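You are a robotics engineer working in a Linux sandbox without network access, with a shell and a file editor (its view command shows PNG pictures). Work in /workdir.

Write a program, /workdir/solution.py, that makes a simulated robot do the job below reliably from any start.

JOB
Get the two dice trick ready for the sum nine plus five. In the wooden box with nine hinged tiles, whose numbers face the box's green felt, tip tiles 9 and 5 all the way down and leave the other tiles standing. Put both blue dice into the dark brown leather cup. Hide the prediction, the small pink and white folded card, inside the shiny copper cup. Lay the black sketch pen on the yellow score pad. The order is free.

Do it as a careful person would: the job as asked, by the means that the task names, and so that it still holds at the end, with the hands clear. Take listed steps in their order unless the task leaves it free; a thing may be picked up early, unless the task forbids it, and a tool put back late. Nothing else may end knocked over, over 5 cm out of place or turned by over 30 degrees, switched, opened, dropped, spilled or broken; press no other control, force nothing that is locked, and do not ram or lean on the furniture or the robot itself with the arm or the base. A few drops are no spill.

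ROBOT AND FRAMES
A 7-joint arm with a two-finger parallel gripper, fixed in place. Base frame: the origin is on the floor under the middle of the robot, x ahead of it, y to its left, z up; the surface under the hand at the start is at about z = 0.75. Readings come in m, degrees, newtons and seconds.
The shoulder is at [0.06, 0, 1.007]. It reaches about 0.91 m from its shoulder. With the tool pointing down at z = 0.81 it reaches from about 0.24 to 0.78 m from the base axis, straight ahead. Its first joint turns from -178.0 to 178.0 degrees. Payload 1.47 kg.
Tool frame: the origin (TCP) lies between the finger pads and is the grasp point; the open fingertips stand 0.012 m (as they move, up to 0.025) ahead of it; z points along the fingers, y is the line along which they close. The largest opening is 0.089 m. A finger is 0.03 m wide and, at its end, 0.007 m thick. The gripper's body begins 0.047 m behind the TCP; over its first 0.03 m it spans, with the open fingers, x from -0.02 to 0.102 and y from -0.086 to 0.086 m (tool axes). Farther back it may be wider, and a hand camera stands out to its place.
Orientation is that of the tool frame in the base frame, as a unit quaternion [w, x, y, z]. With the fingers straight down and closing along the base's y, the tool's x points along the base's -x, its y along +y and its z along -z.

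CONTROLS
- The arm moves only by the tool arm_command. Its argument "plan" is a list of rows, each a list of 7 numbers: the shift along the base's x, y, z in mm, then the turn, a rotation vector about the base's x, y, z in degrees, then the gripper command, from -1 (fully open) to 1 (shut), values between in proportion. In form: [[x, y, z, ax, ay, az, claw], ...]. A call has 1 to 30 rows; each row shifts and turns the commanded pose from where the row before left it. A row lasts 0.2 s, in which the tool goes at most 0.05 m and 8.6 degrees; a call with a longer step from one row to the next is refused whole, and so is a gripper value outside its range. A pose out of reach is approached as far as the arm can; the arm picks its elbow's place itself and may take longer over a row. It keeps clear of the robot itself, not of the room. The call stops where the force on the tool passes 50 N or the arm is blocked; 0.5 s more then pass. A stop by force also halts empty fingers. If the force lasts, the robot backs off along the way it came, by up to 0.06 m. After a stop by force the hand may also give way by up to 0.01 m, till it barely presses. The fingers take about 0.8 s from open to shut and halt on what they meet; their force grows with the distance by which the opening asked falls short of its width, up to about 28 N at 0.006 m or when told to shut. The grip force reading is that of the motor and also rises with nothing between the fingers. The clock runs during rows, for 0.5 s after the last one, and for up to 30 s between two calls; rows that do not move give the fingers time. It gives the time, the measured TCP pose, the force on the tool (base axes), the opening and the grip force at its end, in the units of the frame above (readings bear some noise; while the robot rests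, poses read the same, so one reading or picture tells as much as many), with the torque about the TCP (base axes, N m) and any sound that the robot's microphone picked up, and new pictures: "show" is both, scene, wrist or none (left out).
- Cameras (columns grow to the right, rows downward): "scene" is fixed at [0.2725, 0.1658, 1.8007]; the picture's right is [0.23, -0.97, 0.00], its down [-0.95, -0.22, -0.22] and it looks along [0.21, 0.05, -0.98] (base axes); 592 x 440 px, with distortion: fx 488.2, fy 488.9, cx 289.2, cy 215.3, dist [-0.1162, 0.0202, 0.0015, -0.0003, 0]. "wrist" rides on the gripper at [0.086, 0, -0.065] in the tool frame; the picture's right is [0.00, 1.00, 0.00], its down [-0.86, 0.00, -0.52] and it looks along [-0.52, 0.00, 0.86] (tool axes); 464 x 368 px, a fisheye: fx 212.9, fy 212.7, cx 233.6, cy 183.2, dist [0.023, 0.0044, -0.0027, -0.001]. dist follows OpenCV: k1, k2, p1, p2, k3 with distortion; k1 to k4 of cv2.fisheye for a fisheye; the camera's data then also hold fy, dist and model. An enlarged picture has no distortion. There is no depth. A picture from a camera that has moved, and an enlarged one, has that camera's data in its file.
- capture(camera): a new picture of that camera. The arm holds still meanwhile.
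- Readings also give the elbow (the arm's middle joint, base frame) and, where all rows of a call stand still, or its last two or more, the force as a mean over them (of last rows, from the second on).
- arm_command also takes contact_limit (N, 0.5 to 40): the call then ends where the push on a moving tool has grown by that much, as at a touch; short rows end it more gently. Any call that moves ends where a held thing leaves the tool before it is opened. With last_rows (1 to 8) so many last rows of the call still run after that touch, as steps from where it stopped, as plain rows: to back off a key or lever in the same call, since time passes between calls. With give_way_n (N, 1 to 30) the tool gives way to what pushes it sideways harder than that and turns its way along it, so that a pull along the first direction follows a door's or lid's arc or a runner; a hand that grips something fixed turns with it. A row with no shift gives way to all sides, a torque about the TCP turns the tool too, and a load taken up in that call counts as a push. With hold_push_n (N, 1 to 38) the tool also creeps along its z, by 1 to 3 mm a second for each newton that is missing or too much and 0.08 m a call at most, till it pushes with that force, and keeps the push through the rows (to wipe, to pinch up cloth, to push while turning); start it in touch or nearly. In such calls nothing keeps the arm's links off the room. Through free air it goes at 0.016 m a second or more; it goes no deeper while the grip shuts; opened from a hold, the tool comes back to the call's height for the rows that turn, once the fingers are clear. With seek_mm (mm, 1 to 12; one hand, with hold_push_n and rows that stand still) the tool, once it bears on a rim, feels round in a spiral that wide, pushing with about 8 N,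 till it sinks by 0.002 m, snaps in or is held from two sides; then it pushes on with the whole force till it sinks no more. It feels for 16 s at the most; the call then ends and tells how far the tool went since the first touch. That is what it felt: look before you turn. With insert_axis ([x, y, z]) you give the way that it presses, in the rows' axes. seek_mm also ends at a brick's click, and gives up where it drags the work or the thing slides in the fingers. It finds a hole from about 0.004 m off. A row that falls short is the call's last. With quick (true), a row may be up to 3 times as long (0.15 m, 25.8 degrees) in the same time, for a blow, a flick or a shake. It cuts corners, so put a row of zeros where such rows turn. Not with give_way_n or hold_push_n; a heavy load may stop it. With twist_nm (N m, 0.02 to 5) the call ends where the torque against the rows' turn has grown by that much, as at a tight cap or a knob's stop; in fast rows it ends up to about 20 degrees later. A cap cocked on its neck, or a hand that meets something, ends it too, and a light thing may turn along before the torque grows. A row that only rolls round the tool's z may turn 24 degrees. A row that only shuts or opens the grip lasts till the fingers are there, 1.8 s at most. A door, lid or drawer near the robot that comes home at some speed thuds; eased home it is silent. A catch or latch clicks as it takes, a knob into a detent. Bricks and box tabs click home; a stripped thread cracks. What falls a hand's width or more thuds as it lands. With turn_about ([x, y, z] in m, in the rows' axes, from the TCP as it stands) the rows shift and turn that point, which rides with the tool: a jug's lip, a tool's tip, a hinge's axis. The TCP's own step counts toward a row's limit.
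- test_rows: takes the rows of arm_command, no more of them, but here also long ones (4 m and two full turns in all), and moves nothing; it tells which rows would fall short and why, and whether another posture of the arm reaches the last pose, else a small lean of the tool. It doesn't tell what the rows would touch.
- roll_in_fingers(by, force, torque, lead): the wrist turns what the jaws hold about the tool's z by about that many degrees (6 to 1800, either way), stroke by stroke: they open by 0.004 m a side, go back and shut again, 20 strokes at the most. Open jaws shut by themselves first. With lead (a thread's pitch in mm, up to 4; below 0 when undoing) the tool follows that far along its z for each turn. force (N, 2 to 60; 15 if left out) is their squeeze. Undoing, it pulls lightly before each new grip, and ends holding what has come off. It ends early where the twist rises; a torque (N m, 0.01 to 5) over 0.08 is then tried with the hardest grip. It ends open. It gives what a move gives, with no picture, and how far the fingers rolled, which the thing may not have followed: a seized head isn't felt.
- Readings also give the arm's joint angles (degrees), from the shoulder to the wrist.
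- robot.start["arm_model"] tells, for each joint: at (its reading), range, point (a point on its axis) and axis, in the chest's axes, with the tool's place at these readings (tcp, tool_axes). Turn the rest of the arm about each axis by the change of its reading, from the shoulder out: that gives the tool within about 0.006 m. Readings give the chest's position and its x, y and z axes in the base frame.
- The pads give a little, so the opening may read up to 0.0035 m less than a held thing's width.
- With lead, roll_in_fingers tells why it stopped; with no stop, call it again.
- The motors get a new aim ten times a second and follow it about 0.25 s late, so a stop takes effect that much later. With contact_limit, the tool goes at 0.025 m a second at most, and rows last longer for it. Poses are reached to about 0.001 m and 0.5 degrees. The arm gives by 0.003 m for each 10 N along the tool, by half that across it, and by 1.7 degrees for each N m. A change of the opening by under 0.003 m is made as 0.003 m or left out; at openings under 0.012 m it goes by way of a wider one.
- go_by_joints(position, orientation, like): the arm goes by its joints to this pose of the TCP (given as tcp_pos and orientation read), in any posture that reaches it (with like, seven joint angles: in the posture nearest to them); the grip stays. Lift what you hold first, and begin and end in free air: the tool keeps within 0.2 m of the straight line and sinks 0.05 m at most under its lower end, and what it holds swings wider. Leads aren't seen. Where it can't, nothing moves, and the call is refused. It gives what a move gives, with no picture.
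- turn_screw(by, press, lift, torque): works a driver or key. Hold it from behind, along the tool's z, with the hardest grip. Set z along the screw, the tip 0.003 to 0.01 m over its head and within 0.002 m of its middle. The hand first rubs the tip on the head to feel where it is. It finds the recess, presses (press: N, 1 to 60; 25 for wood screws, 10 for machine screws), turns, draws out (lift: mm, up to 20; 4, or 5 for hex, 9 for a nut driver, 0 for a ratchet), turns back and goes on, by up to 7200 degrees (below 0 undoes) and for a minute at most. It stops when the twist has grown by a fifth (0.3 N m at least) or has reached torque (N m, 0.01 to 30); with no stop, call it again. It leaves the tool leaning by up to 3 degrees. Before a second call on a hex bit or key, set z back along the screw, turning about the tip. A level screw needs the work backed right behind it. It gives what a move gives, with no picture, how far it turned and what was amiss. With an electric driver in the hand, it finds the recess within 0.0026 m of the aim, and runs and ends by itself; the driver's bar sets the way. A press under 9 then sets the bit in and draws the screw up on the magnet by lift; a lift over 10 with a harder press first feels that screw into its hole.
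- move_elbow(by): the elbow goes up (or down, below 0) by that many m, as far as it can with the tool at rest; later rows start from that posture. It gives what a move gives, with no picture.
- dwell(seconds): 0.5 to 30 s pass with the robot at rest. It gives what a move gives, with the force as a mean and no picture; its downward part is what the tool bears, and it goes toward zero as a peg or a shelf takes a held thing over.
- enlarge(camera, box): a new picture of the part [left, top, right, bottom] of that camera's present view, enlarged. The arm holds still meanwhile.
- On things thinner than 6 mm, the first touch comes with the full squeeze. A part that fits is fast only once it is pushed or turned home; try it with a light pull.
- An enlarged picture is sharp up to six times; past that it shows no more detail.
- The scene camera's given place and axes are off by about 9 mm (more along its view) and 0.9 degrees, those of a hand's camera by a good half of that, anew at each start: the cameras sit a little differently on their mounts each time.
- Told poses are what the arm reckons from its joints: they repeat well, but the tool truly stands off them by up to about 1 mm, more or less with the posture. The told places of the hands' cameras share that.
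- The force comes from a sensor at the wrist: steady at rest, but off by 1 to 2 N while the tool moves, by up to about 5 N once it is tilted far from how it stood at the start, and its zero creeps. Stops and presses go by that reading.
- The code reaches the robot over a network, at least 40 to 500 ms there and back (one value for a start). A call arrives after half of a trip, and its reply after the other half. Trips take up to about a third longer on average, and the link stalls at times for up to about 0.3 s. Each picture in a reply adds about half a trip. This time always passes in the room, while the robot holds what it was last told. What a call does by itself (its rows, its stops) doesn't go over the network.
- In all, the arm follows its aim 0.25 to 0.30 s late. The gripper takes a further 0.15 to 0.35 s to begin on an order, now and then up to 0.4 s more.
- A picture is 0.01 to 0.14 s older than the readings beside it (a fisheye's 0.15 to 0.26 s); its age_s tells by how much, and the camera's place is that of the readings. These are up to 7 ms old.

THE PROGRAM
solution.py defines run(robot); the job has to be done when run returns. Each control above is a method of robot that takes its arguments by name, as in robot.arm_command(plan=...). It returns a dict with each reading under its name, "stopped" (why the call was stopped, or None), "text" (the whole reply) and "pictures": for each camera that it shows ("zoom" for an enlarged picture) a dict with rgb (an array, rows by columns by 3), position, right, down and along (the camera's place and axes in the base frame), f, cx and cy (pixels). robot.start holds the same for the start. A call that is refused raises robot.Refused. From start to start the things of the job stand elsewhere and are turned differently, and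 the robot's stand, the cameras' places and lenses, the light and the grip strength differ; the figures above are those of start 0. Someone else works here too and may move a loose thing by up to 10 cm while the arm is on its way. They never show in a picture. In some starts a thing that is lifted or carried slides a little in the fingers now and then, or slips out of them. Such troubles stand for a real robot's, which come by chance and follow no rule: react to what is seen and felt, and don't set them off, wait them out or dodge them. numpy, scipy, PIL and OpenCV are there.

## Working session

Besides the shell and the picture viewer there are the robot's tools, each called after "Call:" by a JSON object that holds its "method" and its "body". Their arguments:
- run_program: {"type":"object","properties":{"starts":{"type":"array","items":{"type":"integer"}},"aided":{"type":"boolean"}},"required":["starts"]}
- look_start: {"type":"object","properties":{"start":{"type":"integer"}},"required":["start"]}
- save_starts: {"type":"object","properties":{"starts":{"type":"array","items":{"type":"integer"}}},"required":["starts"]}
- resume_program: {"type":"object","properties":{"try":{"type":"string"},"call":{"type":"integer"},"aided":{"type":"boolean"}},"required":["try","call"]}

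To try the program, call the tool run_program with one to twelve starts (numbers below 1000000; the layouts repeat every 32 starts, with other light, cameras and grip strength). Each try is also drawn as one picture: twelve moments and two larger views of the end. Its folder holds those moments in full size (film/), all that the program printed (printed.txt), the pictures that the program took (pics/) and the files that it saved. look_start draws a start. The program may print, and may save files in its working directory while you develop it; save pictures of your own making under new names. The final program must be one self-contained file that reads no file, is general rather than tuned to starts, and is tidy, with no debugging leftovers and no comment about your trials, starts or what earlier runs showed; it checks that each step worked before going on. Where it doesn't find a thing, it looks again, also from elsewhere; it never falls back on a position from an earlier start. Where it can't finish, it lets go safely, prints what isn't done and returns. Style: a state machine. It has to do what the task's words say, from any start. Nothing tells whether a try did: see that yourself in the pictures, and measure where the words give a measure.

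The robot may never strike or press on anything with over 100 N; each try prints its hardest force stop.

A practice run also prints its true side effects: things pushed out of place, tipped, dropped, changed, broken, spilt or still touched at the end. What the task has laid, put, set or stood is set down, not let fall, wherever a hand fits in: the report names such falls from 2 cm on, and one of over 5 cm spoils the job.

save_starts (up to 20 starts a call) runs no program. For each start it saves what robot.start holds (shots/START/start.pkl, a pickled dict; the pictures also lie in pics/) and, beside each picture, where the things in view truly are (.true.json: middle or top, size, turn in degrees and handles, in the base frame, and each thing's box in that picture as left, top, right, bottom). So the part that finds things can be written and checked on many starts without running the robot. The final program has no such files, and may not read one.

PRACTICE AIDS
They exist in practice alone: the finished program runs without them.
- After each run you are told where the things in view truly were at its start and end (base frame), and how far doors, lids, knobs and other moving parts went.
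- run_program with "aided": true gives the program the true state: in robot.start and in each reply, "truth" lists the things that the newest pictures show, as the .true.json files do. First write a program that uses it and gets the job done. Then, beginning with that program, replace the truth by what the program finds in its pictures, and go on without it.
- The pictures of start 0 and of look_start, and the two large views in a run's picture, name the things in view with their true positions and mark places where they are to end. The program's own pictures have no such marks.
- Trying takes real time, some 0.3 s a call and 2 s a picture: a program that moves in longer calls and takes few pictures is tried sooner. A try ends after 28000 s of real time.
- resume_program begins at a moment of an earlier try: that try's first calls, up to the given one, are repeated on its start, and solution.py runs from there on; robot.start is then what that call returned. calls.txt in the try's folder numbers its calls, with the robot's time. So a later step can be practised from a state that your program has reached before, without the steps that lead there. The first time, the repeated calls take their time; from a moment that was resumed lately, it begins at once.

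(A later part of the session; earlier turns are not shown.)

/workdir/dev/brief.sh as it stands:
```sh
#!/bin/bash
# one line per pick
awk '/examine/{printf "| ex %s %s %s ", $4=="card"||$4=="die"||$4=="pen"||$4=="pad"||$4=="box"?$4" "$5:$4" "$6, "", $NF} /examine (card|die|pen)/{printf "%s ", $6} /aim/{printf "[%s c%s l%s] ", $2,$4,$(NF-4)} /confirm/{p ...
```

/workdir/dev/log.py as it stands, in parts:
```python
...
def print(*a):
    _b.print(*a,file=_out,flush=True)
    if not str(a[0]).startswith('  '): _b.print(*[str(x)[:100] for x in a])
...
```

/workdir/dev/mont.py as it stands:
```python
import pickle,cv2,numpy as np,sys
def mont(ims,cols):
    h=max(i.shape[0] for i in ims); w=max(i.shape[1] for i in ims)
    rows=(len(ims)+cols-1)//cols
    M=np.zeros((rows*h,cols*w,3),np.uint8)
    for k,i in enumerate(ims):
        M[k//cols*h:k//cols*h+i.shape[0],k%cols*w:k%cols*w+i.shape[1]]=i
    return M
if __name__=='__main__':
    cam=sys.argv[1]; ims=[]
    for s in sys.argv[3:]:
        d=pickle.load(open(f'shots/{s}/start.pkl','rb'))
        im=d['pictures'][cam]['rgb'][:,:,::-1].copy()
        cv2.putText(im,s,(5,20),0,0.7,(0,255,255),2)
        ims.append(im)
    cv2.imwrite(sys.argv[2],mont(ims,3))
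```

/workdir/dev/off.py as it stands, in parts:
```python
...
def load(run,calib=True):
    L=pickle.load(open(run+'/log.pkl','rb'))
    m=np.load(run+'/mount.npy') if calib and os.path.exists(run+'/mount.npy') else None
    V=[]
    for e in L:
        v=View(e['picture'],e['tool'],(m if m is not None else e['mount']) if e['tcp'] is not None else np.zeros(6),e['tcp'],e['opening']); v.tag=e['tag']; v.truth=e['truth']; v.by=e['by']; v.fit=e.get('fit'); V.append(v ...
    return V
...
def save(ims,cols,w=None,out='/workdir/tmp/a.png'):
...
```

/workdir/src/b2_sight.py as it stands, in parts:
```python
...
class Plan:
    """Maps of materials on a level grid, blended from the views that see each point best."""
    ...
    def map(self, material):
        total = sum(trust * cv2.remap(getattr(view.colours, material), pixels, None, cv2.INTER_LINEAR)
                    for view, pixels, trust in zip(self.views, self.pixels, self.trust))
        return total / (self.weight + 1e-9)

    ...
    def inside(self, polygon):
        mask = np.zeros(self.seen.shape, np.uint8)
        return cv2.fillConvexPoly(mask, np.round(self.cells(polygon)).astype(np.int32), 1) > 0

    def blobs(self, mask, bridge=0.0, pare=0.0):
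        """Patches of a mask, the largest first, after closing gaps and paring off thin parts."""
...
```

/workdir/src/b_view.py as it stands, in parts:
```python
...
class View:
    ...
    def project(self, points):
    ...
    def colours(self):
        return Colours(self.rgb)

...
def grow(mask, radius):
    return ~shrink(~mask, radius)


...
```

Call:
{"method": "run_program", "body": {"starts": [109,110,112,113,114,115,116,117,118,106]}}

```text
start 109: the program ran to its end; ended at 255 s after 156 calls; force stops 0; side effects: none; picture: runs/018_start109/film.png
truly, at the start (base frame, m): number nine tile middle [0.527, 0.34, 0.789], turned to -0.0 degrees (shut 0.0, open 118.0); number five tile middle [0.61, 0.257, 0.789], turned to -0.0 degrees (shut 0.0, open 118.0); blue die middle [0.341, 0.316, 0.759], turned -22.0 degrees; dice cup middle [0.399, 0.363, 0.794], turned 133.0 degrees; blue die middle [0.442, 0.219, 0.759], turned 48.0 degrees; folded card middle [0.583, 0.105, 0.75], turned 119.0 degrees; conjuring cup middle [0.584, 0.579, 0.79], turned 159.0 degrees; black sketch pen middle [0.34, 0.219, 0.755], turned -40.0 degrees; score pad middle [0.744, 0.036, 0.754], turned -89.0 degrees; folded card leaf middle [0.589, 0.109, 0.764], turned to 0.3 degrees (shut -50.0, open 120.0); number four tile middle [0.631, 0.236, 0.789], turned to -0.0 degrees (shut 0.0, open 118.0); number three tile middle [0.652, 0.215, 0.789], turned to -0.0 degrees (shut 0.0, open 118.0); number six tile middle [0.589, 0.278, 0.789], turned to -0.0 degrees (shut 0.0, open 118.0); number two tile middle [0.673, 0.194, 0.789], turned to -0.0 degrees (shut 0.0, open 118.0); number seven tile middle [0.568, 0.298, 0.789], turned to -0.0 degrees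 (shut 0.0, open 118.0); number one tile middle [0.693, 0.173, 0.789], turned to -0.0 degrees (shut 0.0, open 118.0)
truly, at the end (base frame, m): number nine tile middle [0.546, 0.36, 0.766], turned to 118.0 degrees (shut 0.0, open 118.0); number five tile middle [0.63, 0.277, 0.766], turned to 118.0 degrees (shut 0.0, open 118.0); dice cup middle [0.399, 0.363, 0.794], turned 133.0 degrees; blue die middle [0.382, 0.349, 0.764], turned -5.0 degrees; folded card middle [0.586, 0.576, 0.782], turned -144.0 degrees; conjuring cup middle [0.584, 0.579, 0.79], turned 159.0 degrees; black sketch pen middle [0.745, 0.034, 0.763], turned 19.0 degrees; score pad middle [0.744, 0.036, 0.754], turned -89.0 degrees; number eight tile middle [0.547, 0.319, 0.789], turned to -0.0 degrees (shut 0.0, open 118.0); folded card leaf middle [0.579, 0.585, 0.787], turned to -11.8 degrees (shut -50.0, open 120.0); number seven tile middle [0.568, 0.298, 0.789], turned to -0.0 degrees (shut 0.0, open 118.0); number six tile middle [0.589, 0.278, 0.789], turned to -0.0 degrees (shut 0.0, open 118.0); number tile box middle [0.657, 0.304, 0.768], turned 135.0 degrees; number four tile middle [0.631, 0.236, 0.789], turned to -0.0 degrees (shut 0.0, open 118.0); number three tile middle [0.652, 0.215, 0.789], turned to -0.0 degrees (shut 0.0, open 118.0)
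truly, parts that move: number nine tile turns from 0 (shut) to 118 (open) degrees: -0 at the start, -0 to 118 on the way, 118 at the end; number five tile turns from 0 (shut) to 118 (open) degrees: -0 at the start, -0 to 118 on the way, 118 at the end; folded card leaf turns from -50 (shut) to 120 (open) degrees: 0.3 at the start, -11.8 to 3.7 on the way, -11.8 at the end; number four tile turns from 0 (shut) to 118 (open) degrees: -0 at the start, -0 to -0 on the way, -0 at the end; number three tile turns from 0 (shut) to 118 (open) degrees: -0 at the start, -0 to -0 on the way, -0 at the end; number six tile turns from 0 (shut) to 118 (open) degrees: -0 at the start, -0 to -0 on the way, -0 at the end; number two tile turns from 0 (shut) to 118 (open) degrees: -0 at the start, -0 to -0 on the way, -0 at the end; number seven tile turns from 0 (shut) to 118 (open) degrees: -0 at the start, -0 to -0 on the way, -0 at the end
The trick is ready.
end t 254.7

start 110: the program ran to its end; ended at 302 s after 158 calls; force stops 0; side effects: none; picture: runs/018_start110/film.png
truly, at the start (base frame, m): number nine tile middle [0.42, 0.446, 0.789], turned to -0.0 degrees (shut 0.0, open 118.0); number five tile middle [0.504, 0.363, 0.789], turned to -0.0 degrees (shut 0.0, open 118.0); blue die middle [0.543, 0.181, 0.759], turned -4.0 degrees; dice cup middle [0.12, 0.501, 0.794], turned -102.0 degrees; blue die middle [0.447, 0.135, 0.759], turned 47.0 degrees; folded card middle [0.406, 0.239, 0.75], turned 72.0 degrees; conjuring cup middle [0.452, 0.701, 0.79], turned 63.0 degrees; black sketch pen middle [0.234, 0.325, 0.755], turned -40.0 degrees; score pad middle [0.548, -0.013, 0.754], turned -152.0 degrees; folded card leaf middle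 [0.413, 0.237, 0.764], turned to 0.3 degrees (shut -50.0, open 120.0); number six tile middle [0.483, 0.384, 0.789], turned to -0.0 degrees (shut 0.0, open 118.0); number seven tile middle [0.462, 0.405, 0.789], turned to -0.0 degrees (shut 0.0, open 118.0); number eight tile middle [0.441, 0.425, 0.789], turned to -0.0 degrees (shut 0.0, open 118.0); number four tile middle [0.525, 0.342, 0.789], turned to -0.0 degrees (shut 0.0, open 118.0); number three tile middle [0.546, 0.321, 0.789], turned to -0.0 degrees (shut 0.0, open 118.0); number two tile middle [0.566, 0.3, 0.789], turned to -0.0 degrees (shut 0.0, open 118.0)
truly, at the end (base frame, m): number nine tile middle [0.44, 0.466, 0.766], turned to 118.0 degrees (shut 0.0, open 118.0); number five tile middle [0.524, 0.383, 0.766], turned to 118.0 degrees (shut 0.0, open 118.0); dice cup middle [0.12, 0.501, 0.794], turned -102.0 degrees; folded card middle [0.458, 0.705, 0.776], turned -22.0 degrees; conjuring cup middle [0.452, 0.701, 0.79], turned 63.0 degrees; black sketch pen middle [0.546, -0.01, 0.763], turned 137.0 degrees; score pad middle [0.548, -0.013, 0.754], turned -152.0 degrees; number eight tile middle [0.441, 0.425, 0.789], turned to -0.0 degrees (shut 0.0, open 118.0); number seven tile middle [0.462, 0.405, 0.789], turned to -0.0 degrees (shut 0.0, open 118.0); number six tile middle [0.483, 0.384, 0.789], turned to -0.0 degrees (shut 0.0, open 118.0); number four tile middle [0.525, 0.342, 0.789], turned to -0.0 degrees (shut 0.0, open 118.0); number tile box middle [0.551, 0.41, 0.768], turned 135.0 degrees; number three tile middle [0.546, 0.321, 0.789], turned to -0.0 degrees (shut 0.0, open 118.0); number two tile middle [0.566, 0.3, 0.789], turned to -0.0 degrees (shut 0.0, open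 118.0); folded card leaf middle [0.464, 0.692, 0.776], turned to -2.9 degrees (shut -50.0, open 120.0); number one tile middle [0.587, 0.279, 0.789], turned to -0.0 degrees (shut 0.0, open 118.0)
truly, parts that move: number nine tile turns from 0 (shut) to 118 (open) degrees: -0 at the start, -0 to 118 on the way, 118 at the end; number five tile turns from 0 (shut) to 118 (open) degrees: -0 at the start, -0 to 118 on the way, 118 at the end; folded card leaf turns from -50 (shut) to 120 (open) degrees: 0.3 at the start, -2.9 to 3.5 on the way, -2.9 at the end; number six tile turns from 0 (shut) to 118 (open) degrees: -0 at the start, -0 to -0 on the way, -0 at the end; number seven tile turns from 0 (shut) to 118 (open) degrees: -0 at the start, -0 to -0 on the way, -0 at the end; number eight tile turns from 0 (shut) to 118 (open) degrees: -0 at the start, -0 to -0 on the way, -0 at the end; number four tile turns from 0 (shut) to 118 (open) degrees: -0 at the start, -0 to -0 on the way, -0 at the end; number three tile turns from 0 (shut) to 118 (open) degrees: -0 at the start, -0 to -0 on the way, -0 at the end
The trick is ready.
end t 301.5

start 112: the program ran to its end; ended at 381 s after 243 calls; force stops 0; side effects: none; picture: runs/018_start112/film.png
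truly, at the start (base frame, m): number nine tile middle [0.456, 0.482, 0.789], turned to -0.0 degrees (shut 0.0, open 118.0); number five tile middle [0.539, 0.398, 0.789], turned to -0.0 degrees (shut 0.0, open 118.0); blue die middle [0.381, 0.434, 0.759], turned 136.0 degrees; dice cup middle [0.24, 0.547, 0.794], turned 121.0 degrees; blue die middle [0.572, 0.263, 0.759], turned 2.0 degrees; folded card middle [0.399, 0.168, 0.75], turned 2.0 degrees; conjuring cup middle [0.208, 0.71, 0.79], turned 16.0 degrees; black sketch pen middle [0.269, 0.36, 0.755], turned -40.0 degrees; score pad middle [0.679, -0.008, 0.754], turned 172.0 degrees; number seven tile middle [0.497, 0.44, 0.789], turned to -0.0 degrees (shut 0.0, open 118.0); number eight tile middle [0.477, 0.461, 0.789], turned to -0.0 degrees (shut 0.0, open 118.0); number six tile middle [0.518, 0.419, 0.789], turned to -0.0 degrees (shut 0.0, open 118.0); number four tile middle [0.56, 0.377, 0.789], turned to -0.0 degrees (shut 0.0, open 118.0); number three tile middle [0.581, 0.356, 0.789], turned to -0.0 degrees (shut 0.0, open 118.0); folded card leaf middle [0.399, 0.161, 0.764], turned to 0.3 degrees (shut -50.0, open 120.0); number two tile middle [0.602, 0.336, 0.789], turned to -0.0 degrees (shut 0.0, open 118.0)
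truly, at the end (base frame, m): number nine tile middle [0.476, 0.501, 0.766], turned to 118.0 degrees (shut 0.0, open 118.0); number five tile middle [0.559, 0.418, 0.766], turned to 118.0 degrees (shut 0.0, open 118.0); dice cup middle [0.24, 0.547, 0.794], turned 121.0 degrees; blue die middle [0.219, 0.547, 0.764], turned 103.0 degrees; folded card middle [0.197, 0.709, 0.788], turned 95.0 degrees; conjuring cup middle [0.208, 0.71, 0.79], turned 16.0 degrees; black sketch pen middle [0.674, -0.014, 0.763], turned -118.0 degrees; score pad middle [0.679, -0.008, 0.754], turned 172.0 degrees; number eight tile middle [0.477, 0.461, 0.789], turned to -0.0 degrees (shut 0.0, open 118.0); number seven tile middle [0.497, 0.44, 0.789], turned to -0.0 degrees (shut 0.0, open 118.0); number six tile middle [0.518, 0.419, 0.789], turned to -0.0 degrees (shut 0.0, open 118.0); number four tile middle [0.56, 0.377, 0.789], turned to -0.0 degrees (shut 0.0, open 118.0); number three tile middle [0.581, 0.356, 0.789], turned to -0.0 degrees (shut 0.0, open 118.0); number tile box middle [0.587, 0.446, 0.768], turned 135.0 degrees; number two tile middle [0.602, 0.336, 0.789], turned to -0.0 degrees (shut 0.0, open 118.0); number one tile middle [0.623, 0.315, 0.789], turned to -0.0 degrees (shut 0.0, open 118.0)
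truly, parts that move: number nine tile turns from 0 (shut) to 118 (open) degrees: -0 at the start, -0 to 118 on the way, 118 at the end; number five tile turns from 0 (shut) to 118 (open) degrees: -0 at the start, -0 to 118 on the way, 118 at the end; number seven tile turns from 0 (shut) to 118 (open) degrees: -0 at the start, -0 to -0 on the way, -0 at the end; number eight tile turns from 0 (shut) to 118 (open) degrees: -0 at the start, -0 to -0 on the way, -0 at the end; number six tile turns from 0 (shut) to 118 (open) degrees: -0 at the start, -0 to -0 on the way, -0 at the end; number four tile turns from 0 (shut) to 118 (open) degrees: -0 at the start, -0 to -0 on the way, -0 at the end; number three tile turns from 0 (shut) to 118 (open) degrees: -0 at the start, -0 to -0 on the way, -0 at the end; folded card leaf turns from -50 (shut) to 120 (open) degrees: 0.3 at the start, -7.6 to 5.8 on the way, -7.6 at the end
deliver: stopped in row 8: the held thing left the tool; the commanded pose is now the measured one
The trick is ready.
end t 381.2

start 113: the program ran to its end; ended at 359 s after 246 calls; force stops 0; side effects: none; picture: runs/018_start113/film.png
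truly, at the start (base frame, m): number nine tile middle [0.42, 0.446, 0.789], turned to -0.0 degrees (shut 0.0, open 118.0); number five tile middle [0.504, 0.363, 0.789], turned to -0.0 degrees (shut 0.0, open 118.0); blue die middle [0.526, 0.208, 0.759], turned 161.0 degrees; dice cup middle [0.253, 0.532, 0.794], turned -134.0 degrees; blue die middle [0.473, 0.244, 0.759], turned 14.0 degrees; folded card middle [0.515, 0.151, 0.75], turned -127.0 degrees; conjuring cup middle [0.309, 0.635, 0.79], turned 96.0 degrees; black sketch pen middle [0.234, 0.325, 0.755], turned -40.0 degrees; score pad middle [0.592, -0.049, 0.754], turned -164.0 degrees; folded card leaf middle [0.509, 0.156, 0.764], turned to 0.3 degrees (shut -50.0, open 120.0); number one tile middle [0.587, 0.279, 0.789], turned to -0.0 degrees (shut 0.0, open 118.0); number two tile middle [0.566, 0.3, 0.789], turned to -0.0 degrees (shut 0.0, open 118.0); number three tile middle [0.546, 0.321, 0.789], turned to -0.0 degrees (shut 0.0, open 118.0); number four tile middle [0.525, 0.342, 0.789], turned to -0.0 degrees (shut 0.0, open 118.0); number six tile middle [0.483, 0.384, 0.789], turned to -0.0 degrees (shut 0.0, open 118.0); number seven tile middle [0.462, 0.405, 0.789], turned to -0.0 degrees (shut 0.0, open 118.0)
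truly, at the end (base frame, m): number nine tile middle [0.44, 0.466, 0.766], turned to 118.0 degrees (shut 0.0, open 118.0); number five tile middle [0.524, 0.383, 0.766], turned to 118.0 degrees (shut 0.0, open 118.0); dice cup middle [0.253, 0.532, 0.794], turned -134.0 degrees; folded card middle [0.312, 0.625, 0.775], turned -101.0 degrees; conjuring cup middle [0.309, 0.635, 0.79], turned 96.0 degrees; black sketch pen middle [0.234, 0.325, 0.755], turned -40.0 degrees; score pad middle [0.592, -0.049, 0.754], turned -164.0 degrees; number eight tile middle [0.441, 0.425, 0.789], turned to -0.0 degrees (shut 0.0, open 118.0); number seven tile middle [0.462, 0.405, 0.789], turned to -0.0 degrees (shut 0.0, open 118.0); number six tile middle [0.483, 0.384, 0.789], turned to -0.0 degrees (shut 0.0, open 118.0); number four tile middle [0.525, 0.342, 0.789], turned to -0.0 degrees (shut 0.0, open 118.0); number tile box middle [0.551, 0.41, 0.768], turned 135.0 degrees; number three tile middle [0.546, 0.321, 0.789], turned to -0.0 degrees (shut 0.0, open 118.0); folded card leaf middle [0.308, 0.638, 0.78], turned to -1.3 degrees (shut -50.0, open 120.0); number two tile middle [0.566, 0.3, 0.789], turned to -0.0 degrees (shut 0.0, open 118.0); number one tile middle [0.587, 0.279, 0.789], turned to -0.0 degrees (shut 0.0, open 118.0)
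truly, parts that move: number nine tile turns from 0 (shut) to 118 (open) degrees: -0 at the start, -0 to 118 on the way, 118 at the end; number five tile turns from 0 (shut) to 118 (open) degrees: -0 at the start, -0 to 118 on the way, 118 at the end; folded card leaf turns from -50 (shut) to 120 (open) degrees: 0.3 at the start, -12.1 to 1.2 on the way, -1.3 at the end; number one tile turns from 0 (shut) to 118 (open) degrees: -0 at the start, -0 to -0 on the way, -0 at the end; number two tile turns from 0 (shut) to 118 (open) degrees: -0 at the start, -0 to -0 on the way, -0 at the end; number three tile turns from 0 (shut) to 118 (open) degrees: -0 at the start, -0 to -0 on the way, -0 at the end; number four tile turns from 0 (shut) to 118 (open) degrees: -0 at the start, -0 to -0 on the way, -0 at the end; number six tile turns from 0 (shut) to 118 (open) degrees: -0 at the start, -0 to -0 on the way, -0 at the end
inspect: the pad is nowhere to be seen
inspect: the pad is nowhere to be seen
inspect: the pad is nowhere to be seen
Not done: the pen on the score pad
end t 358.7

start 114: the program ran to its end; ended at 381 s after 204 calls; force stops 0; side effects: none; picture: runs/018_start114/film.png
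truly, at the start (base frame, m): number nine tile middle [0.42, 0.446, 0.789], turned to -0.0 degrees (shut 0.0, open 118.0); number five tile middle [0.504, 0.363, 0.789], turned to -0.0 degrees (shut 0.0, open 118.0); blue die middle [0.468, 0.13, 0.759], turned -98.0 degrees; dice cup middle [0.133, 0.559, 0.794], turned 46.0 degrees; blue die middle [0.339, 0.132, 0.759], turned -157.0 degrees; folded card middle [0.564, 0.159, 0.75], turned 123.0 degrees; conjuring cup middle [0.24, 0.666, 0.79], turned 9.0 degrees; black sketch pen middle [0.234, 0.325, 0.755], turned -40.0 degrees; score pad middle [0.612, 0.015, 0.754], turned -174.0 degrees; pen cap middle [0.19, 0.362, 0.755], turned -40.0 degrees; number eight tile middle [0.441, 0.425, 0.789], turned to -0.0 degrees (shut 0.0, open 118.0); number seven tile middle [0.462, 0.405, 0.789], turned to -0.0 degrees (shut 0.0, open 118.0); number six tile middle [0.483, 0.384, 0.789], turned to -0.0 degrees (shut 0.0, open 118.0); number four tile middle [0.525, 0.342, 0.789], turned to -0.0 degrees (shut 0.0, open 118.0); number three tile middle [0.546, 0.321, 0.789], turned to -0.0 degrees (shut 0.0, open 118.0); number two tile middle [0.566, 0.3, 0.789], turned to -0.0 degrees (shut 0.0, open 118.0)
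truly, at the end (base frame, m): number nine tile middle [0.44, 0.466, 0.766], turned to 118.0 degrees (shut 0.0, open 118.0); number five tile middle [0.524, 0.383, 0.766], turned to 118.0 degrees (shut 0.0, open 118.0); blue die middle [0.132, 0.556, 0.764], turned -3.0 degrees; dice cup middle [0.133, 0.559, 0.794], turned 46.0 degrees; folded card middle [0.24, 0.656, 0.774], turned -88.0 degrees; conjuring cup middle [0.24, 0.666, 0.79], turned 9.0 degrees; black sketch pen middle [0.611, 0.018, 0.763], turned 116.0 degrees; score pad middle [0.612, 0.015, 0.754], turned -174.0 degrees; number eight tile middle [0.441, 0.425, 0.789], turned to -0.0 degrees (shut 0.0, open 118.0); number seven tile middle [0.462, 0.405, 0.789], turned to -0.0 degrees (shut 0.0, open 118.0); number six tile middle [0.483, 0.384, 0.789], turned to -0.0 degrees (shut 0.0, open 118.0); number four tile middle [0.525, 0.342, 0.789], turned to -0.0 degrees (shut 0.0, open 118.0); number tile box middle [0.551, 0.41, 0.768], turned 135.0 degrees; number three tile middle [0.546, 0.321, 0.789], turned to -0.0 degrees (shut 0.0, open 118.0); number two tile middle [0.566, 0.3, 0.789], turned to -0.0 degrees (shut 0.0, open 118.0); number one tile middle [0.587, 0.279, 0.789], turned to -0.0 degrees (shut 0.0, open 118.0)
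truly, parts that move: number nine tile turns from 0 (shut) to 118 (open) degrees: -0 at the start, -0 to 118 on the way, 118 at the end; number five tile turns from 0 (shut) to 118 (open) degrees: -0 at the start, -0 to 118 on the way, 118 at the end; number eight tile turns from 0 (shut) to 118 (open) degrees: -0 at the start, -0 to -0 on the way, -0 at the end; number seven tile turns from 0 (shut) to 118 (open) degrees: -0 at the start, -0 to -0 on the way, -0 at the end; number six tile turns from 0 (shut) to 118 (open) degrees: -0 at the start, -0 to -0 on the way, -0 at the end; number four tile turns from 0 (shut) to 118 (open) degrees: -0 at the start, -0 to -0 on the way, -0 at the end; number three tile turns from 0 (shut) to 118 (open) degrees: -0 at the start, -0 to -0 on the way, -0 at the end; number two tile turns from 0 (shut) to 118 (open) degrees: -0 at the start, -0 to -0 on the way, -0 at the end
deliver: stopped in row 8: the held thing left the tool; the commanded pose is now the measured one
The trick is ready.
end t 380.7

start 115: the program ran to its end; ended at 232 s after 156 calls; force stops 0; side effects: none; picture: runs/018_start115/film.png
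truly, at the start (base frame, m): number nine tile middle [0.491, 0.446, 0.789], turned to -0.0 degrees (shut 0.0, open 118.0); number five tile middle [0.575, 0.363, 0.789], turned to -0.0 degrees (shut 0.0, open 118.0); blue die middle [0.504, 0.241, 0.759], turned 158.0 degrees; dice cup middle [0.189, 0.583, 0.794], turned -142.0 degrees; blue die middle [0.397, 0.161, 0.759], turned 64.0 degrees; folded card middle [0.71, 0.138, 0.75], turned 48.0 degrees; conjuring cup middle [0.372, 0.55, 0.79], turned 54.0 degrees; black sketch pen middle [0.304, 0.325, 0.755], turned -40.0 degrees; score pad middle [0.742, 0.036, 0.754], turned -42.0 degrees
truly, at the end (base frame, m): number nine tile middle [0.511, 0.466, 0.766], turned to 118.0 degrees (shut 0.0, open 118.0); number five tile middle [0.594, 0.383, 0.766], turned to 118.0 degrees (shut 0.0, open 118.0); blue die middle [0.191, 0.578, 0.764], turned 165.0 degrees; dice cup middle [0.189, 0.583, 0.794], turned -142.0 degrees; folded card middle [0.367, 0.556, 0.776], turned -48.0 degrees; conjuring cup middle [0.372, 0.55, 0.79], turned 54.0 degrees; black sketch pen middle [0.739, 0.034, 0.763], turned -152.0 degrees; score pad middle [0.742, 0.036, 0.754], turned -42.0 degrees; number eight tile middle [0.512, 0.425, 0.789], turned to -0.0 degrees (shut 0.0, open 118.0); folded card leaf middle [0.371, 0.541, 0.776], turned to -0.2 degrees (shut -50.0, open 120.0); number seven tile middle [0.533, 0.405, 0.789], turned to -0.0 degrees (shut 0.0, open 118.0); number six tile middle [0.554, 0.384, 0.789], turned to -0.0 degrees (shut 0.0, open 118.0); number four tile middle [0.595, 0.342, 0.789], turned to -0.0 degrees (shut 0.0, open 118.0); number tile box middle [0.622, 0.41, 0.768], turned 135.0 degrees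; number three tile middle [0.616, 0.321, 0.789], turned to -0.0 degrees (shut 0.0, open 118.0); number two tile middle [0.637, 0.3, 0.789], turned to -0.0 degrees (shut 0.0, open 118.0)
truly, parts that move: number nine tile turns from 0 (shut) to 118 (open) degrees: -0 at the start, -0 to 118 on the way, 118 at the end; number five tile turns from 0 (shut) to 118 (open) degrees: -0 at the start, -0 to 118 on the way, 118 at the end; number eight tile turns from 0 (shut) to 118 (open) degrees: -0 at the start, -0 to -0 on the way, -0 at the end; number seven tile turns from 0 (shut) to 118 (open) degrees: -0 at the start, -0 to -0 on the way, -0 at the end; number six tile turns from 0 (shut) to 118 (open) degrees: -0 at the start, -0 to -0 on the way, -0 at the end; number four tile turns from 0 (shut) to 118 (open) degrees: -0 at the start, -0 to -0 on the way, -0 at the end; number three tile turns from 0 (shut) to 118 (open) degrees: -0 at the start, -0 to -0 on the way, -0 at the end; number one tile turns from 0 (shut) to 118 (open) degrees: -0 at the start, -0 to -0 on the way, -0 at the end
The trick is ready.
end t 231.9

start 116: the program ran to its end; ended at 287 s after 158 calls; force stops 0; side effects: none; picture: runs/018_start116/film.png
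truly, at the start (base frame, m): number nine tile middle [0.526, 0.482, 0.789], turned to -0.0 degrees (shut 0.0, open 118.0); number five tile middle [0.61, 0.398, 0.789], turned to -0.0 degrees (shut 0.0, open 118.0); blue die middle [0.243, 0.375, 0.759], turned 157.0 degrees; dice cup middle [0.285, 0.539, 0.794], turned 124.0 degrees; blue die middle [0.464, 0.234, 0.759], turned -107.0 degrees; folded card middle [0.524, 0.224, 0.75], turned 26.0 degrees; conjuring cup middle [0.347, 0.801, 0.79], turned 123.0 degrees; black sketch pen middle [0.34, 0.36, 0.755], turned -40.0 degrees; score pad middle [0.792, 0.057, 0.754], turned 23.0 degrees; folded card leaf middle [0.527, 0.217, 0.764], turned to 0.3 degrees (shut -50.0, open 120.0); pen cap middle [0.296, 0.397, 0.755], turned -40.0 degrees; number eight tile middle [0.547, 0.461, 0.789], turned to -0.0 degrees (shut 0.0, open 118.0); number seven tile middle [0.568, 0.44, 0.789], turned to -0.0 degrees (shut 0.0, open 118.0); number six tile middle [0.589, 0.419, 0.789], turned to -0.0 degrees (shut 0.0, open 118.0); number four tile middle [0.631, 0.377, 0.789], turned to -0.0 degrees (shut 0.0, open 118.0); number three tile middle [0.652, 0.357, 0.789], turned to -0.0 degrees (shut 0.0, open 118.0)
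truly, at the end (base frame, m): number nine tile middle [0.546, 0.501, 0.766], turned to 118.0 degrees (shut 0.0, open 118.0); number five tile middle [0.63, 0.418, 0.766], turned to 118.0 degrees (shut 0.0, open 118.0); blue die middle [0.283, 0.538, 0.764], turned 157.0 degrees; dice cup middle [0.285, 0.539, 0.794], turned 124.0 degrees; blue die middle [0.276, 0.52, 0.764], turned -24.0 degrees; folded card middle [0.347, 0.805, 0.776], turned -86.0 degrees; conjuring cup middle [0.347, 0.801, 0.79], turned 123.0 degrees; black sketch pen middle [0.788, 0.061, 0.763], turned 132.0 degrees; score pad middle [0.792, 0.057, 0.754], turned 23.0 degrees; number eight tile middle [0.547, 0.461, 0.789], turned to -0.0 degrees (shut 0.0, open 118.0); number seven tile middle [0.568, 0.44, 0.789], turned to -0.0 degrees (shut 0.0, open 118.0); number six tile middle [0.589, 0.419, 0.789], turned to -0.0 degrees (shut 0.0, open 118.0); number four tile middle [0.631, 0.377, 0.789], turned to -0.0 degrees (shut 0.0, open 118.0); number three tile middle [0.652, 0.357, 0.789], turned to -0.0 degrees (shut 0.0, open 118.0); number tile box middle [0.657, 0.446, 0.768], turned 135.0 degrees; number two tile middle [0.673, 0.336, 0.789], turned to -0.0 degrees (shut 0.0, open 118.0)
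truly, parts that move: number nine tile turns from 0 (shut) to 118 (open) degrees: -0 at the start, -0 to 118 on the way, 118 at the end; number five tile turns from 0 (shut) to 118 (open) degrees: -0 at the start, -0 to 118 on the way, 118 at the end; folded card leaf turns from -50 (shut) to 120 (open) degrees: 0.3 at the start, -1.4 to 3.1 on the way, -1.4 at the end; number eight tile turns from 0 (shut) to 118 (open) degrees: -0 at the start, -0 to -0 on the way, -0 at the end; number seven tile turns from 0 (shut) to 118 (open) degrees: -0 at the start, -0 to -0 on the way, -0 at the end; number six tile turns from 0 (shut) to 118 (open) degrees: -0 at the start, -0 to -0 on the way, -0 at the end; number four tile turns from 0 (shut) to 118 (open) degrees: -0 at the start, -0 to -0 on the way, -0 at the end; number three tile turns from 0 (shut) to 118 (open) degrees: -0 at the start, -0 to -0 on the way, -0 at the end
The trick is ready.
end t 287.2

start 117: the program ran to its end; ended at 308 s after 203 calls; force stops 0; side effects: none; picture: runs/018_start117/film.png
truly, at the start (base frame, m): number nine tile middle [0.597, 0.269, 0.789], turned to -0.0 degrees (shut 0.0, open 118.0); number five tile middle [0.681, 0.186, 0.789], turned to -0.0 degrees (shut 0.0, open 118.0); blue die middle [0.605, 0.11, 0.759], turned -29.0 degrees; dice cup middle [0.455, 0.297, 0.794], turned 133.0 degrees; blue die middle [0.701, 0.061, 0.759], turned -89.0 degrees; folded card middle [0.6, -0.074, 0.75], turned 122.0 degrees; conjuring cup middle [0.543, 0.649, 0.79], turned 9.0 degrees; black sketch pen middle [0.411, 0.148, 0.755], turned -40.0 degrees; score pad middle [0.8, -0.105, 0.754], turned -141.0 degrees; folded card leaf middle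 [0.606, -0.07, 0.764], turned to 0.3 degrees (shut -50.0, open 120.0)
truly, at the end (base frame, m): number nine tile middle [0.617, 0.289, 0.766], turned to 118.0 degrees (shut 0.0, open 118.0); number five tile middle [0.701, 0.206, 0.766], turned to 118.0 degrees (shut 0.0, open 118.0); blue die middle [0.438, 0.284, 0.764], turned 15.0 degrees; dice cup middle [0.455, 0.297, 0.794], turned 133.0 degrees; blue die middle [0.46, 0.305, 0.764], turned -126.0 degrees; folded card middle [0.544, 0.644, 0.79], turned -125.0 degrees; conjuring cup middle [0.543, 0.649, 0.79], turned 9.0 degrees; black sketch pen middle [0.804, -0.107, 0.763], turned -71.0 degrees; score pad middle [0.8, -0.105, 0.754], turned -141.0 degrees; folded card leaf middle [0.539, 0.655, 0.8], turned to -0.5 degrees (shut -50.0, open 120.0); number eight tile middle [0.618, 0.248, 0.789], turned to -0.0 degrees (shut 0.0, open 118.0); white die middle [0.24, 0.658, 0.758], turned 5.0 degrees; number seven tile middle [0.639, 0.228, 0.789], turned to -0.0 degrees (shut 0.0, open 118.0); white die middle [0.223, 0.718, 0.758], turned -65.0 degrees; white die middle [0.177, 0.672, 0.758], turned -33.0 degrees
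truly, parts that move: number nine tile turns from 0 (shut) to 118 (open) degrees: -0 at the start, -0 to 118 on the way, 118 at the end; number five tile turns from 0 (shut) to 118 (open) degrees: -0 at the start, -0 to 118 on the way, 118 at the end; folded card leaf turns from -50 (shut) to 120 (open) degrees: 0.3 at the start, -4.8 to 1.8 on the way, -0.5 at the end; dice drawer slides from 0 (shut) to 300 (open) mm: 0 at the start, 0 to 0 on the way, 0 at the end; number eight tile turns from 0 (shut) to 118 (open) degrees: -0 at the start, -0 to -0 on the way, -0 at the end; number seven tile turns from 0 (shut) to 118 (open) degrees: -0 at the start, -0 to -0 on the way, -0 at the end; number six tile turns from 0 (shut) to 118 (open) degrees: -0 at the start, -0 to -0 on the way, -0 at the end; number four tile turns from 0 (shut) to 118 (open) degrees: -0 at the start, -0 to -0 on the way, -0 at the end
deliver: stopped in row 3: the held thing left the tool; the commanded pose is now the measured one
deliver: stopped in row 4: the held thing left the tool; the commanded pose is now the measured one
The trick is ready.
end t 308.2

start 118: the program ran to its end; ended at 295 s after 156 calls; force stops 0; side effects: none; picture: runs/018_start118/film.png
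truly, at the start (base frame, m): number nine tile middle [0.42, 0.446, 0.789], turned to -0.0 degrees (shut 0.0, open 118.0); number five tile middle [0.504, 0.363, 0.789], turned to -0.0 degrees (shut 0.0, open 118.0); blue die middle [0.284, 0.246, 0.759], turned -97.0 degrees; dice cup middle [0.256, 0.564, 0.794], turned -11.0 degrees; blue die middle [0.206, 0.285, 0.759], turned -130.0 degrees; folded card middle [0.334, 0.275, 0.75], turned -134.0 degrees; conjuring cup middle [0.404, 0.585, 0.79], turned 133.0 degrees; black sketch pen middle [0.234, 0.325, 0.755], turned -40.0 degrees; score pad middle [0.71, 0.036, 0.754], turned 38.0 degrees; pen cap middle [0.19, 0.362, 0.755], turned -40.0 degrees
truly, at the end (base frame, m): number nine tile middle [0.44, 0.466, 0.766], turned to 118.0 degrees (shut 0.0, open 118.0); number five tile middle [0.524, 0.383, 0.766], turned to 118.0 degrees (shut 0.0, open 118.0); blue die middle [0.257, 0.567, 0.764], turned -27.0 degrees; dice cup middle [0.256, 0.564, 0.794], turned -11.0 degrees; folded card middle [0.406, 0.577, 0.776], turned 91.0 degrees; conjuring cup middle [0.404, 0.585, 0.79], turned 133.0 degrees; black sketch pen middle [0.706, 0.038, 0.762], turned 148.0 degrees; score pad middle [0.71, 0.036, 0.754], turned 38.0 degrees; number eight tile middle [0.441, 0.425, 0.789], turned to -0.0 degrees (shut 0.0, open 118.0); number seven tile middle [0.462, 0.405, 0.789], turned to -0.0 degrees (shut 0.0, open 118.0); number six tile middle [0.483, 0.384, 0.789], turned to -0.0 degrees (shut 0.0, open 118.0); folded card leaf middle [0.407, 0.592, 0.776], turned to -1.0 degrees (shut -50.0, open 120.0); number four tile middle [0.525, 0.342, 0.789], turned to -0.0 degrees (shut 0.0, open 118.0); number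 tile box middle [0.551, 0.41, 0.768], turned 135.0 degrees; number three tile middle [0.546, 0.321, 0.789], turned to -0.0 degrees (shut 0.0, open 118.0); number two tile middle [0.566, 0.3, 0.789], turned to -0.0 degrees (shut 0.0, open 118.0)
truly, parts that move: number nine tile turns from 0 (shut) to 118 (open) degrees: -0 at the start, -0 to 118 on the way, 118 at the end; number five tile turns from 0 (shut) to 118 (open) degrees: -0 at the start, -0 to 118 on the way, 118 at the end; number eight tile turns from 0 (shut) to 118 (open) degrees: -0 at the start, -0 to -0 on the way, -0 at the end; number seven tile turns from 0 (shut) to 118 (open) degrees: -0 at the start, -0 to -0 on the way, -0 at the end; folded card leaf turns from -50 (shut) to 120 (open) degrees: 0.3 at the start, -6 to 2.7 on the way, -1 at the end; number six tile turns from 0 (shut) to 118 (open) degrees: -0 at the start, -0 to -0 on the way, -0 at the end; number four tile turns from 0 (shut) to 118 (open) degrees: -0 at the start, -0 to -0 on the way, -0 at the end; number three tile turns from 0 (shut) to 118 (open) degrees: -0 at the start, -0 to -0 on the way, -0 at the end
The trick is ready.
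end t 294.9

start 106: the program ran to its end; ended at 286 s after 158 calls; force stops 0; side effects: none; picture: runs/018_start106/film.png
truly, at the start (base frame, m): number nine tile middle [0.491, 0.517, 0.789], turned to -0.0 degrees (shut 0.0, open 118.0); number five tile middle [0.575, 0.434, 0.789], turned to -0.0 degrees (shut 0.0, open 118.0); blue die middle [0.311, 0.315, 0.759], turned -143.0 degrees; dice cup middle [0.254, 0.607, 0.794], turned -143.0 degrees; blue die middle [0.369, 0.301, 0.759], turned -120.0 degrees; folded card middle [0.437, 0.462, 0.75], turned 124.0 degrees; conjuring cup middle [0.254, 0.814, 0.79], turned 151.0 degrees; black sketch pen middle [0.304, 0.395, 0.755], turned -40.0 degrees; score pad middle [0.75, 0.166, 0.754], turned -102.0 degrees; number four tile middle [0.595, 0.413, 0.789], turned to -0.0 degrees (shut 0.0, open 118.0); number six tile middle [0.554, 0.454, 0.789], turned to -0.0 degrees (shut 0.0, open 118.0); number three tile middle [0.616, 0.392, 0.789], turned to -0.0 degrees (shut 0.0, open 118.0); number seven tile middle [0.533, 0.475, 0.789], turned to -0.0 degrees (shut 0.0, open 118.0); number two tile middle [0.637, 0.371, 0.789], turned to -0.0 degrees (shut 0.0, open 118.0); folded card leaf middle [0.443, 0.466, 0.764], turned to 0.3 degrees (shut -50.0, open 120.0); number eight tile middle [0.512, 0.496, 0.789], turned to -0.0 degrees (shut 0.0, open 118.0)
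truly, at the end (base frame, m): number nine tile middle [0.511, 0.537, 0.766], turned to 118.0 degrees (shut 0.0, open 118.0); number five tile middle [0.594, 0.453, 0.766], turned to 118.0 degrees (shut 0.0, open 118.0); dice cup middle [0.254, 0.607, 0.794], turned -143.0 degrees; folded card middle [0.253, 0.815, 0.788], turned 107.0 degrees; conjuring cup middle [0.254, 0.814, 0.79], turned 151.0 degrees; black sketch pen middle [0.75, 0.166, 0.763], turned 148.0 degrees; score pad middle [0.75, 0.166, 0.754], turned -102.0 degrees; number eight tile middle [0.512, 0.496, 0.789], turned to -0.0 degrees (shut 0.0, open 118.0); number seven tile middle [0.533, 0.475, 0.789], turned to -0.0 degrees (shut 0.0, open 118.0); number six tile middle [0.554, 0.454, 0.789], turned to -0.0 degrees (shut 0.0, open 118.0); number four tile middle [0.595, 0.413, 0.789], turned to -0.0 degrees (shut 0.0, open 118.0); number three tile middle [0.616, 0.392, 0.789], turned to -0.0 degrees (shut 0.0, open 118.0); number tile box middle [0.622, 0.481, 0.768], turned 135.0 degrees; number two tile middle [0.637, 0.371, 0.789], turned to -0.0 degrees (shut 0.0, open 118.0); number one tile middle [0.658, 0.35, 0.789], turned to -0.0 degrees (shut 0.0, open 118.0)
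truly, parts that move: number nine tile turns from 0 (shut) to 118 (open) degrees: -0 at the start, -0 to 118 on the way, 118 at the end; number five tile turns from 0 (shut) to 118 (open) degrees: -0 at the start, -0 to 118 on the way, 118 at the end; number four tile turns from 0 (shut) to 118 (open) degrees: -0 at the start, -0 to -0 on the way, -0 at the end; number six tile turns from 0 (shut) to 118 (open) degrees: -0 at the start, -0 to -0 on the way, -0 at the end; number three tile turns from 0 (shut) to 118 (open) degrees: -0 at the start, -0 to -0 on the way, -0 at the end; number seven tile turns from 0 (shut) to 118 (open) degrees: -0 at the start, -0 to -0 on the way, -0 at the end; number two tile turns from 0 (shut) to 118 (open) degrees: -0 at the start, -0 to -0 on the way, -0 at the end; folded card leaf turns from -50 (shut) to 120 (open) degrees: 0.3 at the start, -2.2 to 3.8 on the way, -2.2 at the end
The trick is ready.
end t 285.8
```

```bash
cd /workdir; python3 dev/ends.py 018
```

```text
start106 in ['528', '994', '523', '995'] shut ['0.018', '0.018', '0.0084', '0.008'] min exam (0.71, 'box') min conf (0.58, 'leather cup') maxd (1.9, 'box') crowd 58
start109 in ['491', '1056', '471', '1035'] shut ['0.018', '0.018', '0.0112', '0.008'] min exam (0.71, 'leather cup') min conf (0.48, 'leather cup') maxd (3.8, 'pen') crowd 2
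start110 in ['570', '129', '564', '145'] shut ['0.018', '0.018', '0.0116', '0.008'] min exam (0.75, 'box') min conf (0.55, 'leather cup') maxd (1.9, 'box') crowd 0
start112 in ['513', '0', '0', '1211', '506', '1207'] shut ['0.0199', '0.0179', '0.0', '0.0133', '0.0008', '0.0082'] min exam (-7.5, 'card') min conf (0.59, 'leather cup') maxd (3.0, 'pen') crowd 11
        [stop] 194.9 stopped in row 8: the held thing left the too  one [0.3486, 0.4002, 0.914] [-0.2, -0.2, 0.0] 0.0
        [sound] 194.9 ['heard: thud'] 
      deliver: stopped in row 8: the held thing left the tool; the  commanded pose is now the measured one
start113 in ['520', '517', '532', '520'] shut ['0.0181', '0.0181', '0.0111'] min exam (0.72, 'box') min conf (0.58, 'leather cup') maxd (2.7, 'box') crowd 0
      inspect: the pad is nowhere to be seen 
      inspect: the pad is nowhere to be seen 
      inspect: the pad is nowhere to be seen 
start114 in ['572', '0', '614', '571', '616'] shut ['0.0179', '0.0179', '0.0118', '0.0125', '0.008'] min exam (0.74, 'box') min conf (0.51, 'leather cup') maxd (2.7, 'pen') crowd 0
        [stop] 164.4 stopped in row 8: the held thing left the too  one [0.4339, 0.3667, 0.9135] [0.4, -0.1, 0.1] 0.0
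        [sound] 164.4 ['heard: thud'] 
      deliver: stopped in row 8: the held thing left the tool; the  commanded pose is now the measured one
start115 in ['452', '98', '453', '96'] shut ['0.0181', '0.0181', '0.0116', '0.008'] min exam (0.75, 'box') min conf (0.57, 'leather cup') maxd (2.7, 'copper cup') crowd 11
start116 in ['525', '139', '548', '160'] shut ['0.018', '0.018', '0.0112', '0.008'] min exam (0.74, 'box') min conf (0.54, 'leather cup') maxd (1.4, 'box') crowd 0
start117 in ['550', '841', '543', '956'] shut ['0.018', '0.0201', '0.0111', '0.0081', '0.0081', '0.0081'] min exam (0.0, 'pen') min conf (0.59, 'leather cup') maxd (3.0, 'pen') crowd 15
        [stop] 178.7 stopped in row 3: the held thing left the too  one [0.497, 0.0884, 0.8991] [-0.2, 0.3, -0.5] 0.0
        [sound] 178.7 ['heard: thud'] 
      deliver: stopped in row 3: the held thing left the tool; the  commanded pose is now the measured one
        [stop] 208.1 stopped in row 4: the held thing left the too  one [0.5567, 0.0338, 0.8998] [0.3, -0.1, 0.6] 0.0
        [sound] 208.1 ['heard: thud'] 
      deliver: stopped in row 4: the held thing left the tool; the  commanded pose is now the measured one
        noticed leather cup (0.4560,0.2974,0.750,0d) -> (0.5538,0. 2616,0.750,0d) view 55
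start118 in ['503', '104', '507', '96'] shut ['0.0181', '0.0181', '0.0116', '0.008'] min exam (0.75, 'box') min conf (0.54, 'leather cup') maxd (2.7, 'copper cup') crowd 32
```

View /workdir/tmp/a.png

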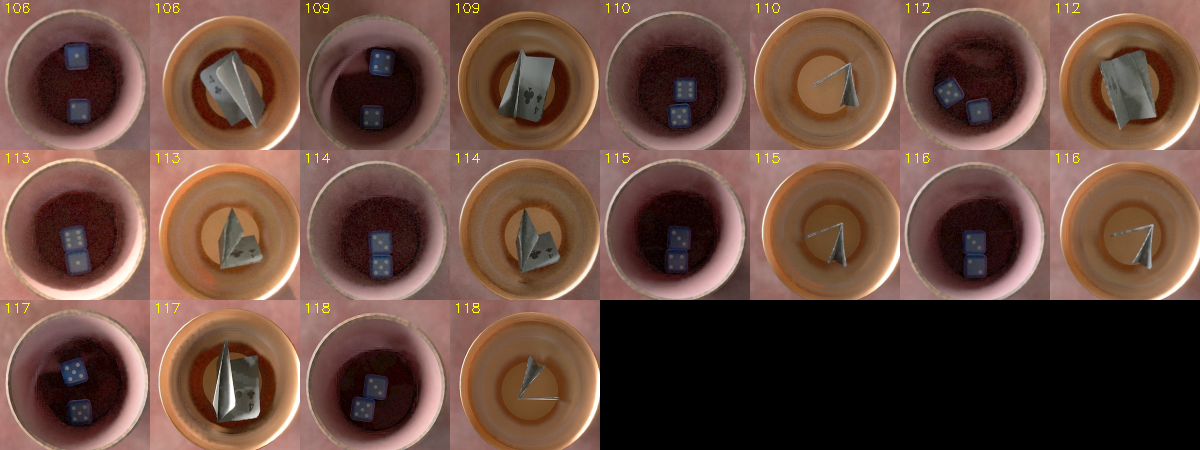

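```bash
cd /workdir; dev/brief.sh runs/018_start112 | sed -n 2,6p | cut -c1-700; cd dev; cat > t_pad.py <<'E'
from off import *
ims=[]
run='/workdir/runs/018_start113'; V=load(run); c=[0.592,-0.049]
plan=Plan(V[:7],np.array(c+[0.75]),0.2,0.008,0.002); tb=np.load(run+'/table.npy')
ims+= [V[3].rgb[:,50:418],255*V[3].colours.yellow[:,50:418],255*plan.map('yellow'),255*plan.inside(tb)]
print([(round(b.length,3),round(b.width,3)) for b in plan.blobs((plan.map("yellow") > 0.5) & grow(plan.inside(tb), 10), bridge=0.008, pare=0.008)])
v=V[3]
for q in ([0.592,-0.049],[0.5,-0.15]):
    p=v.project(np.array(q+[0.758])).astype(int); print(np.median(v.rgb[p[1]-6:p[1]+6,p[0]-6:p[0]+6].reshape(-1,3),axis=0),v.colours.light[p[1],p[0]].round(2))
W=load('/workdir/runs/018_start117'); ims.append(W[55].rgb[:,50:418])
W=load('/workdir/runs/018_start112'); ims+=[w.rgb for w in W if w.fit and w.fit[0]=='card'][:7]
save(ims,6,300)
E
python3 t_pad.py
```

```text
| ex copper 0.92  d1.6 | ex card 0.92  d3.0 (0.3997,0.1640,0.750,2d) [pick c1 l0] cf 0.97 d0.7 shut 0.0 0.0] [deliver c10 l10] cf 0.72 d1.4 | ex copper 0.91  d2.1   inside unred 0 mm2
| ex card 0.87  d6.5 (0.4656,0.1510,0.750,150d,lie1) [pick c2 l0] cf 0.88 d1.0 shut 0.0133 3.7] [deliver c14 l5] held 194.9
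STOP held stopped

!! deliver: stopped in row 8: the held thing left the tool; the commanded pose is now the mea
[(0.138, 0.133), (0.093, 0.023), (0.08, 0.022)]
[238. 230. 149.] 1.49
[138.  135.5 104. ] 0.98
```

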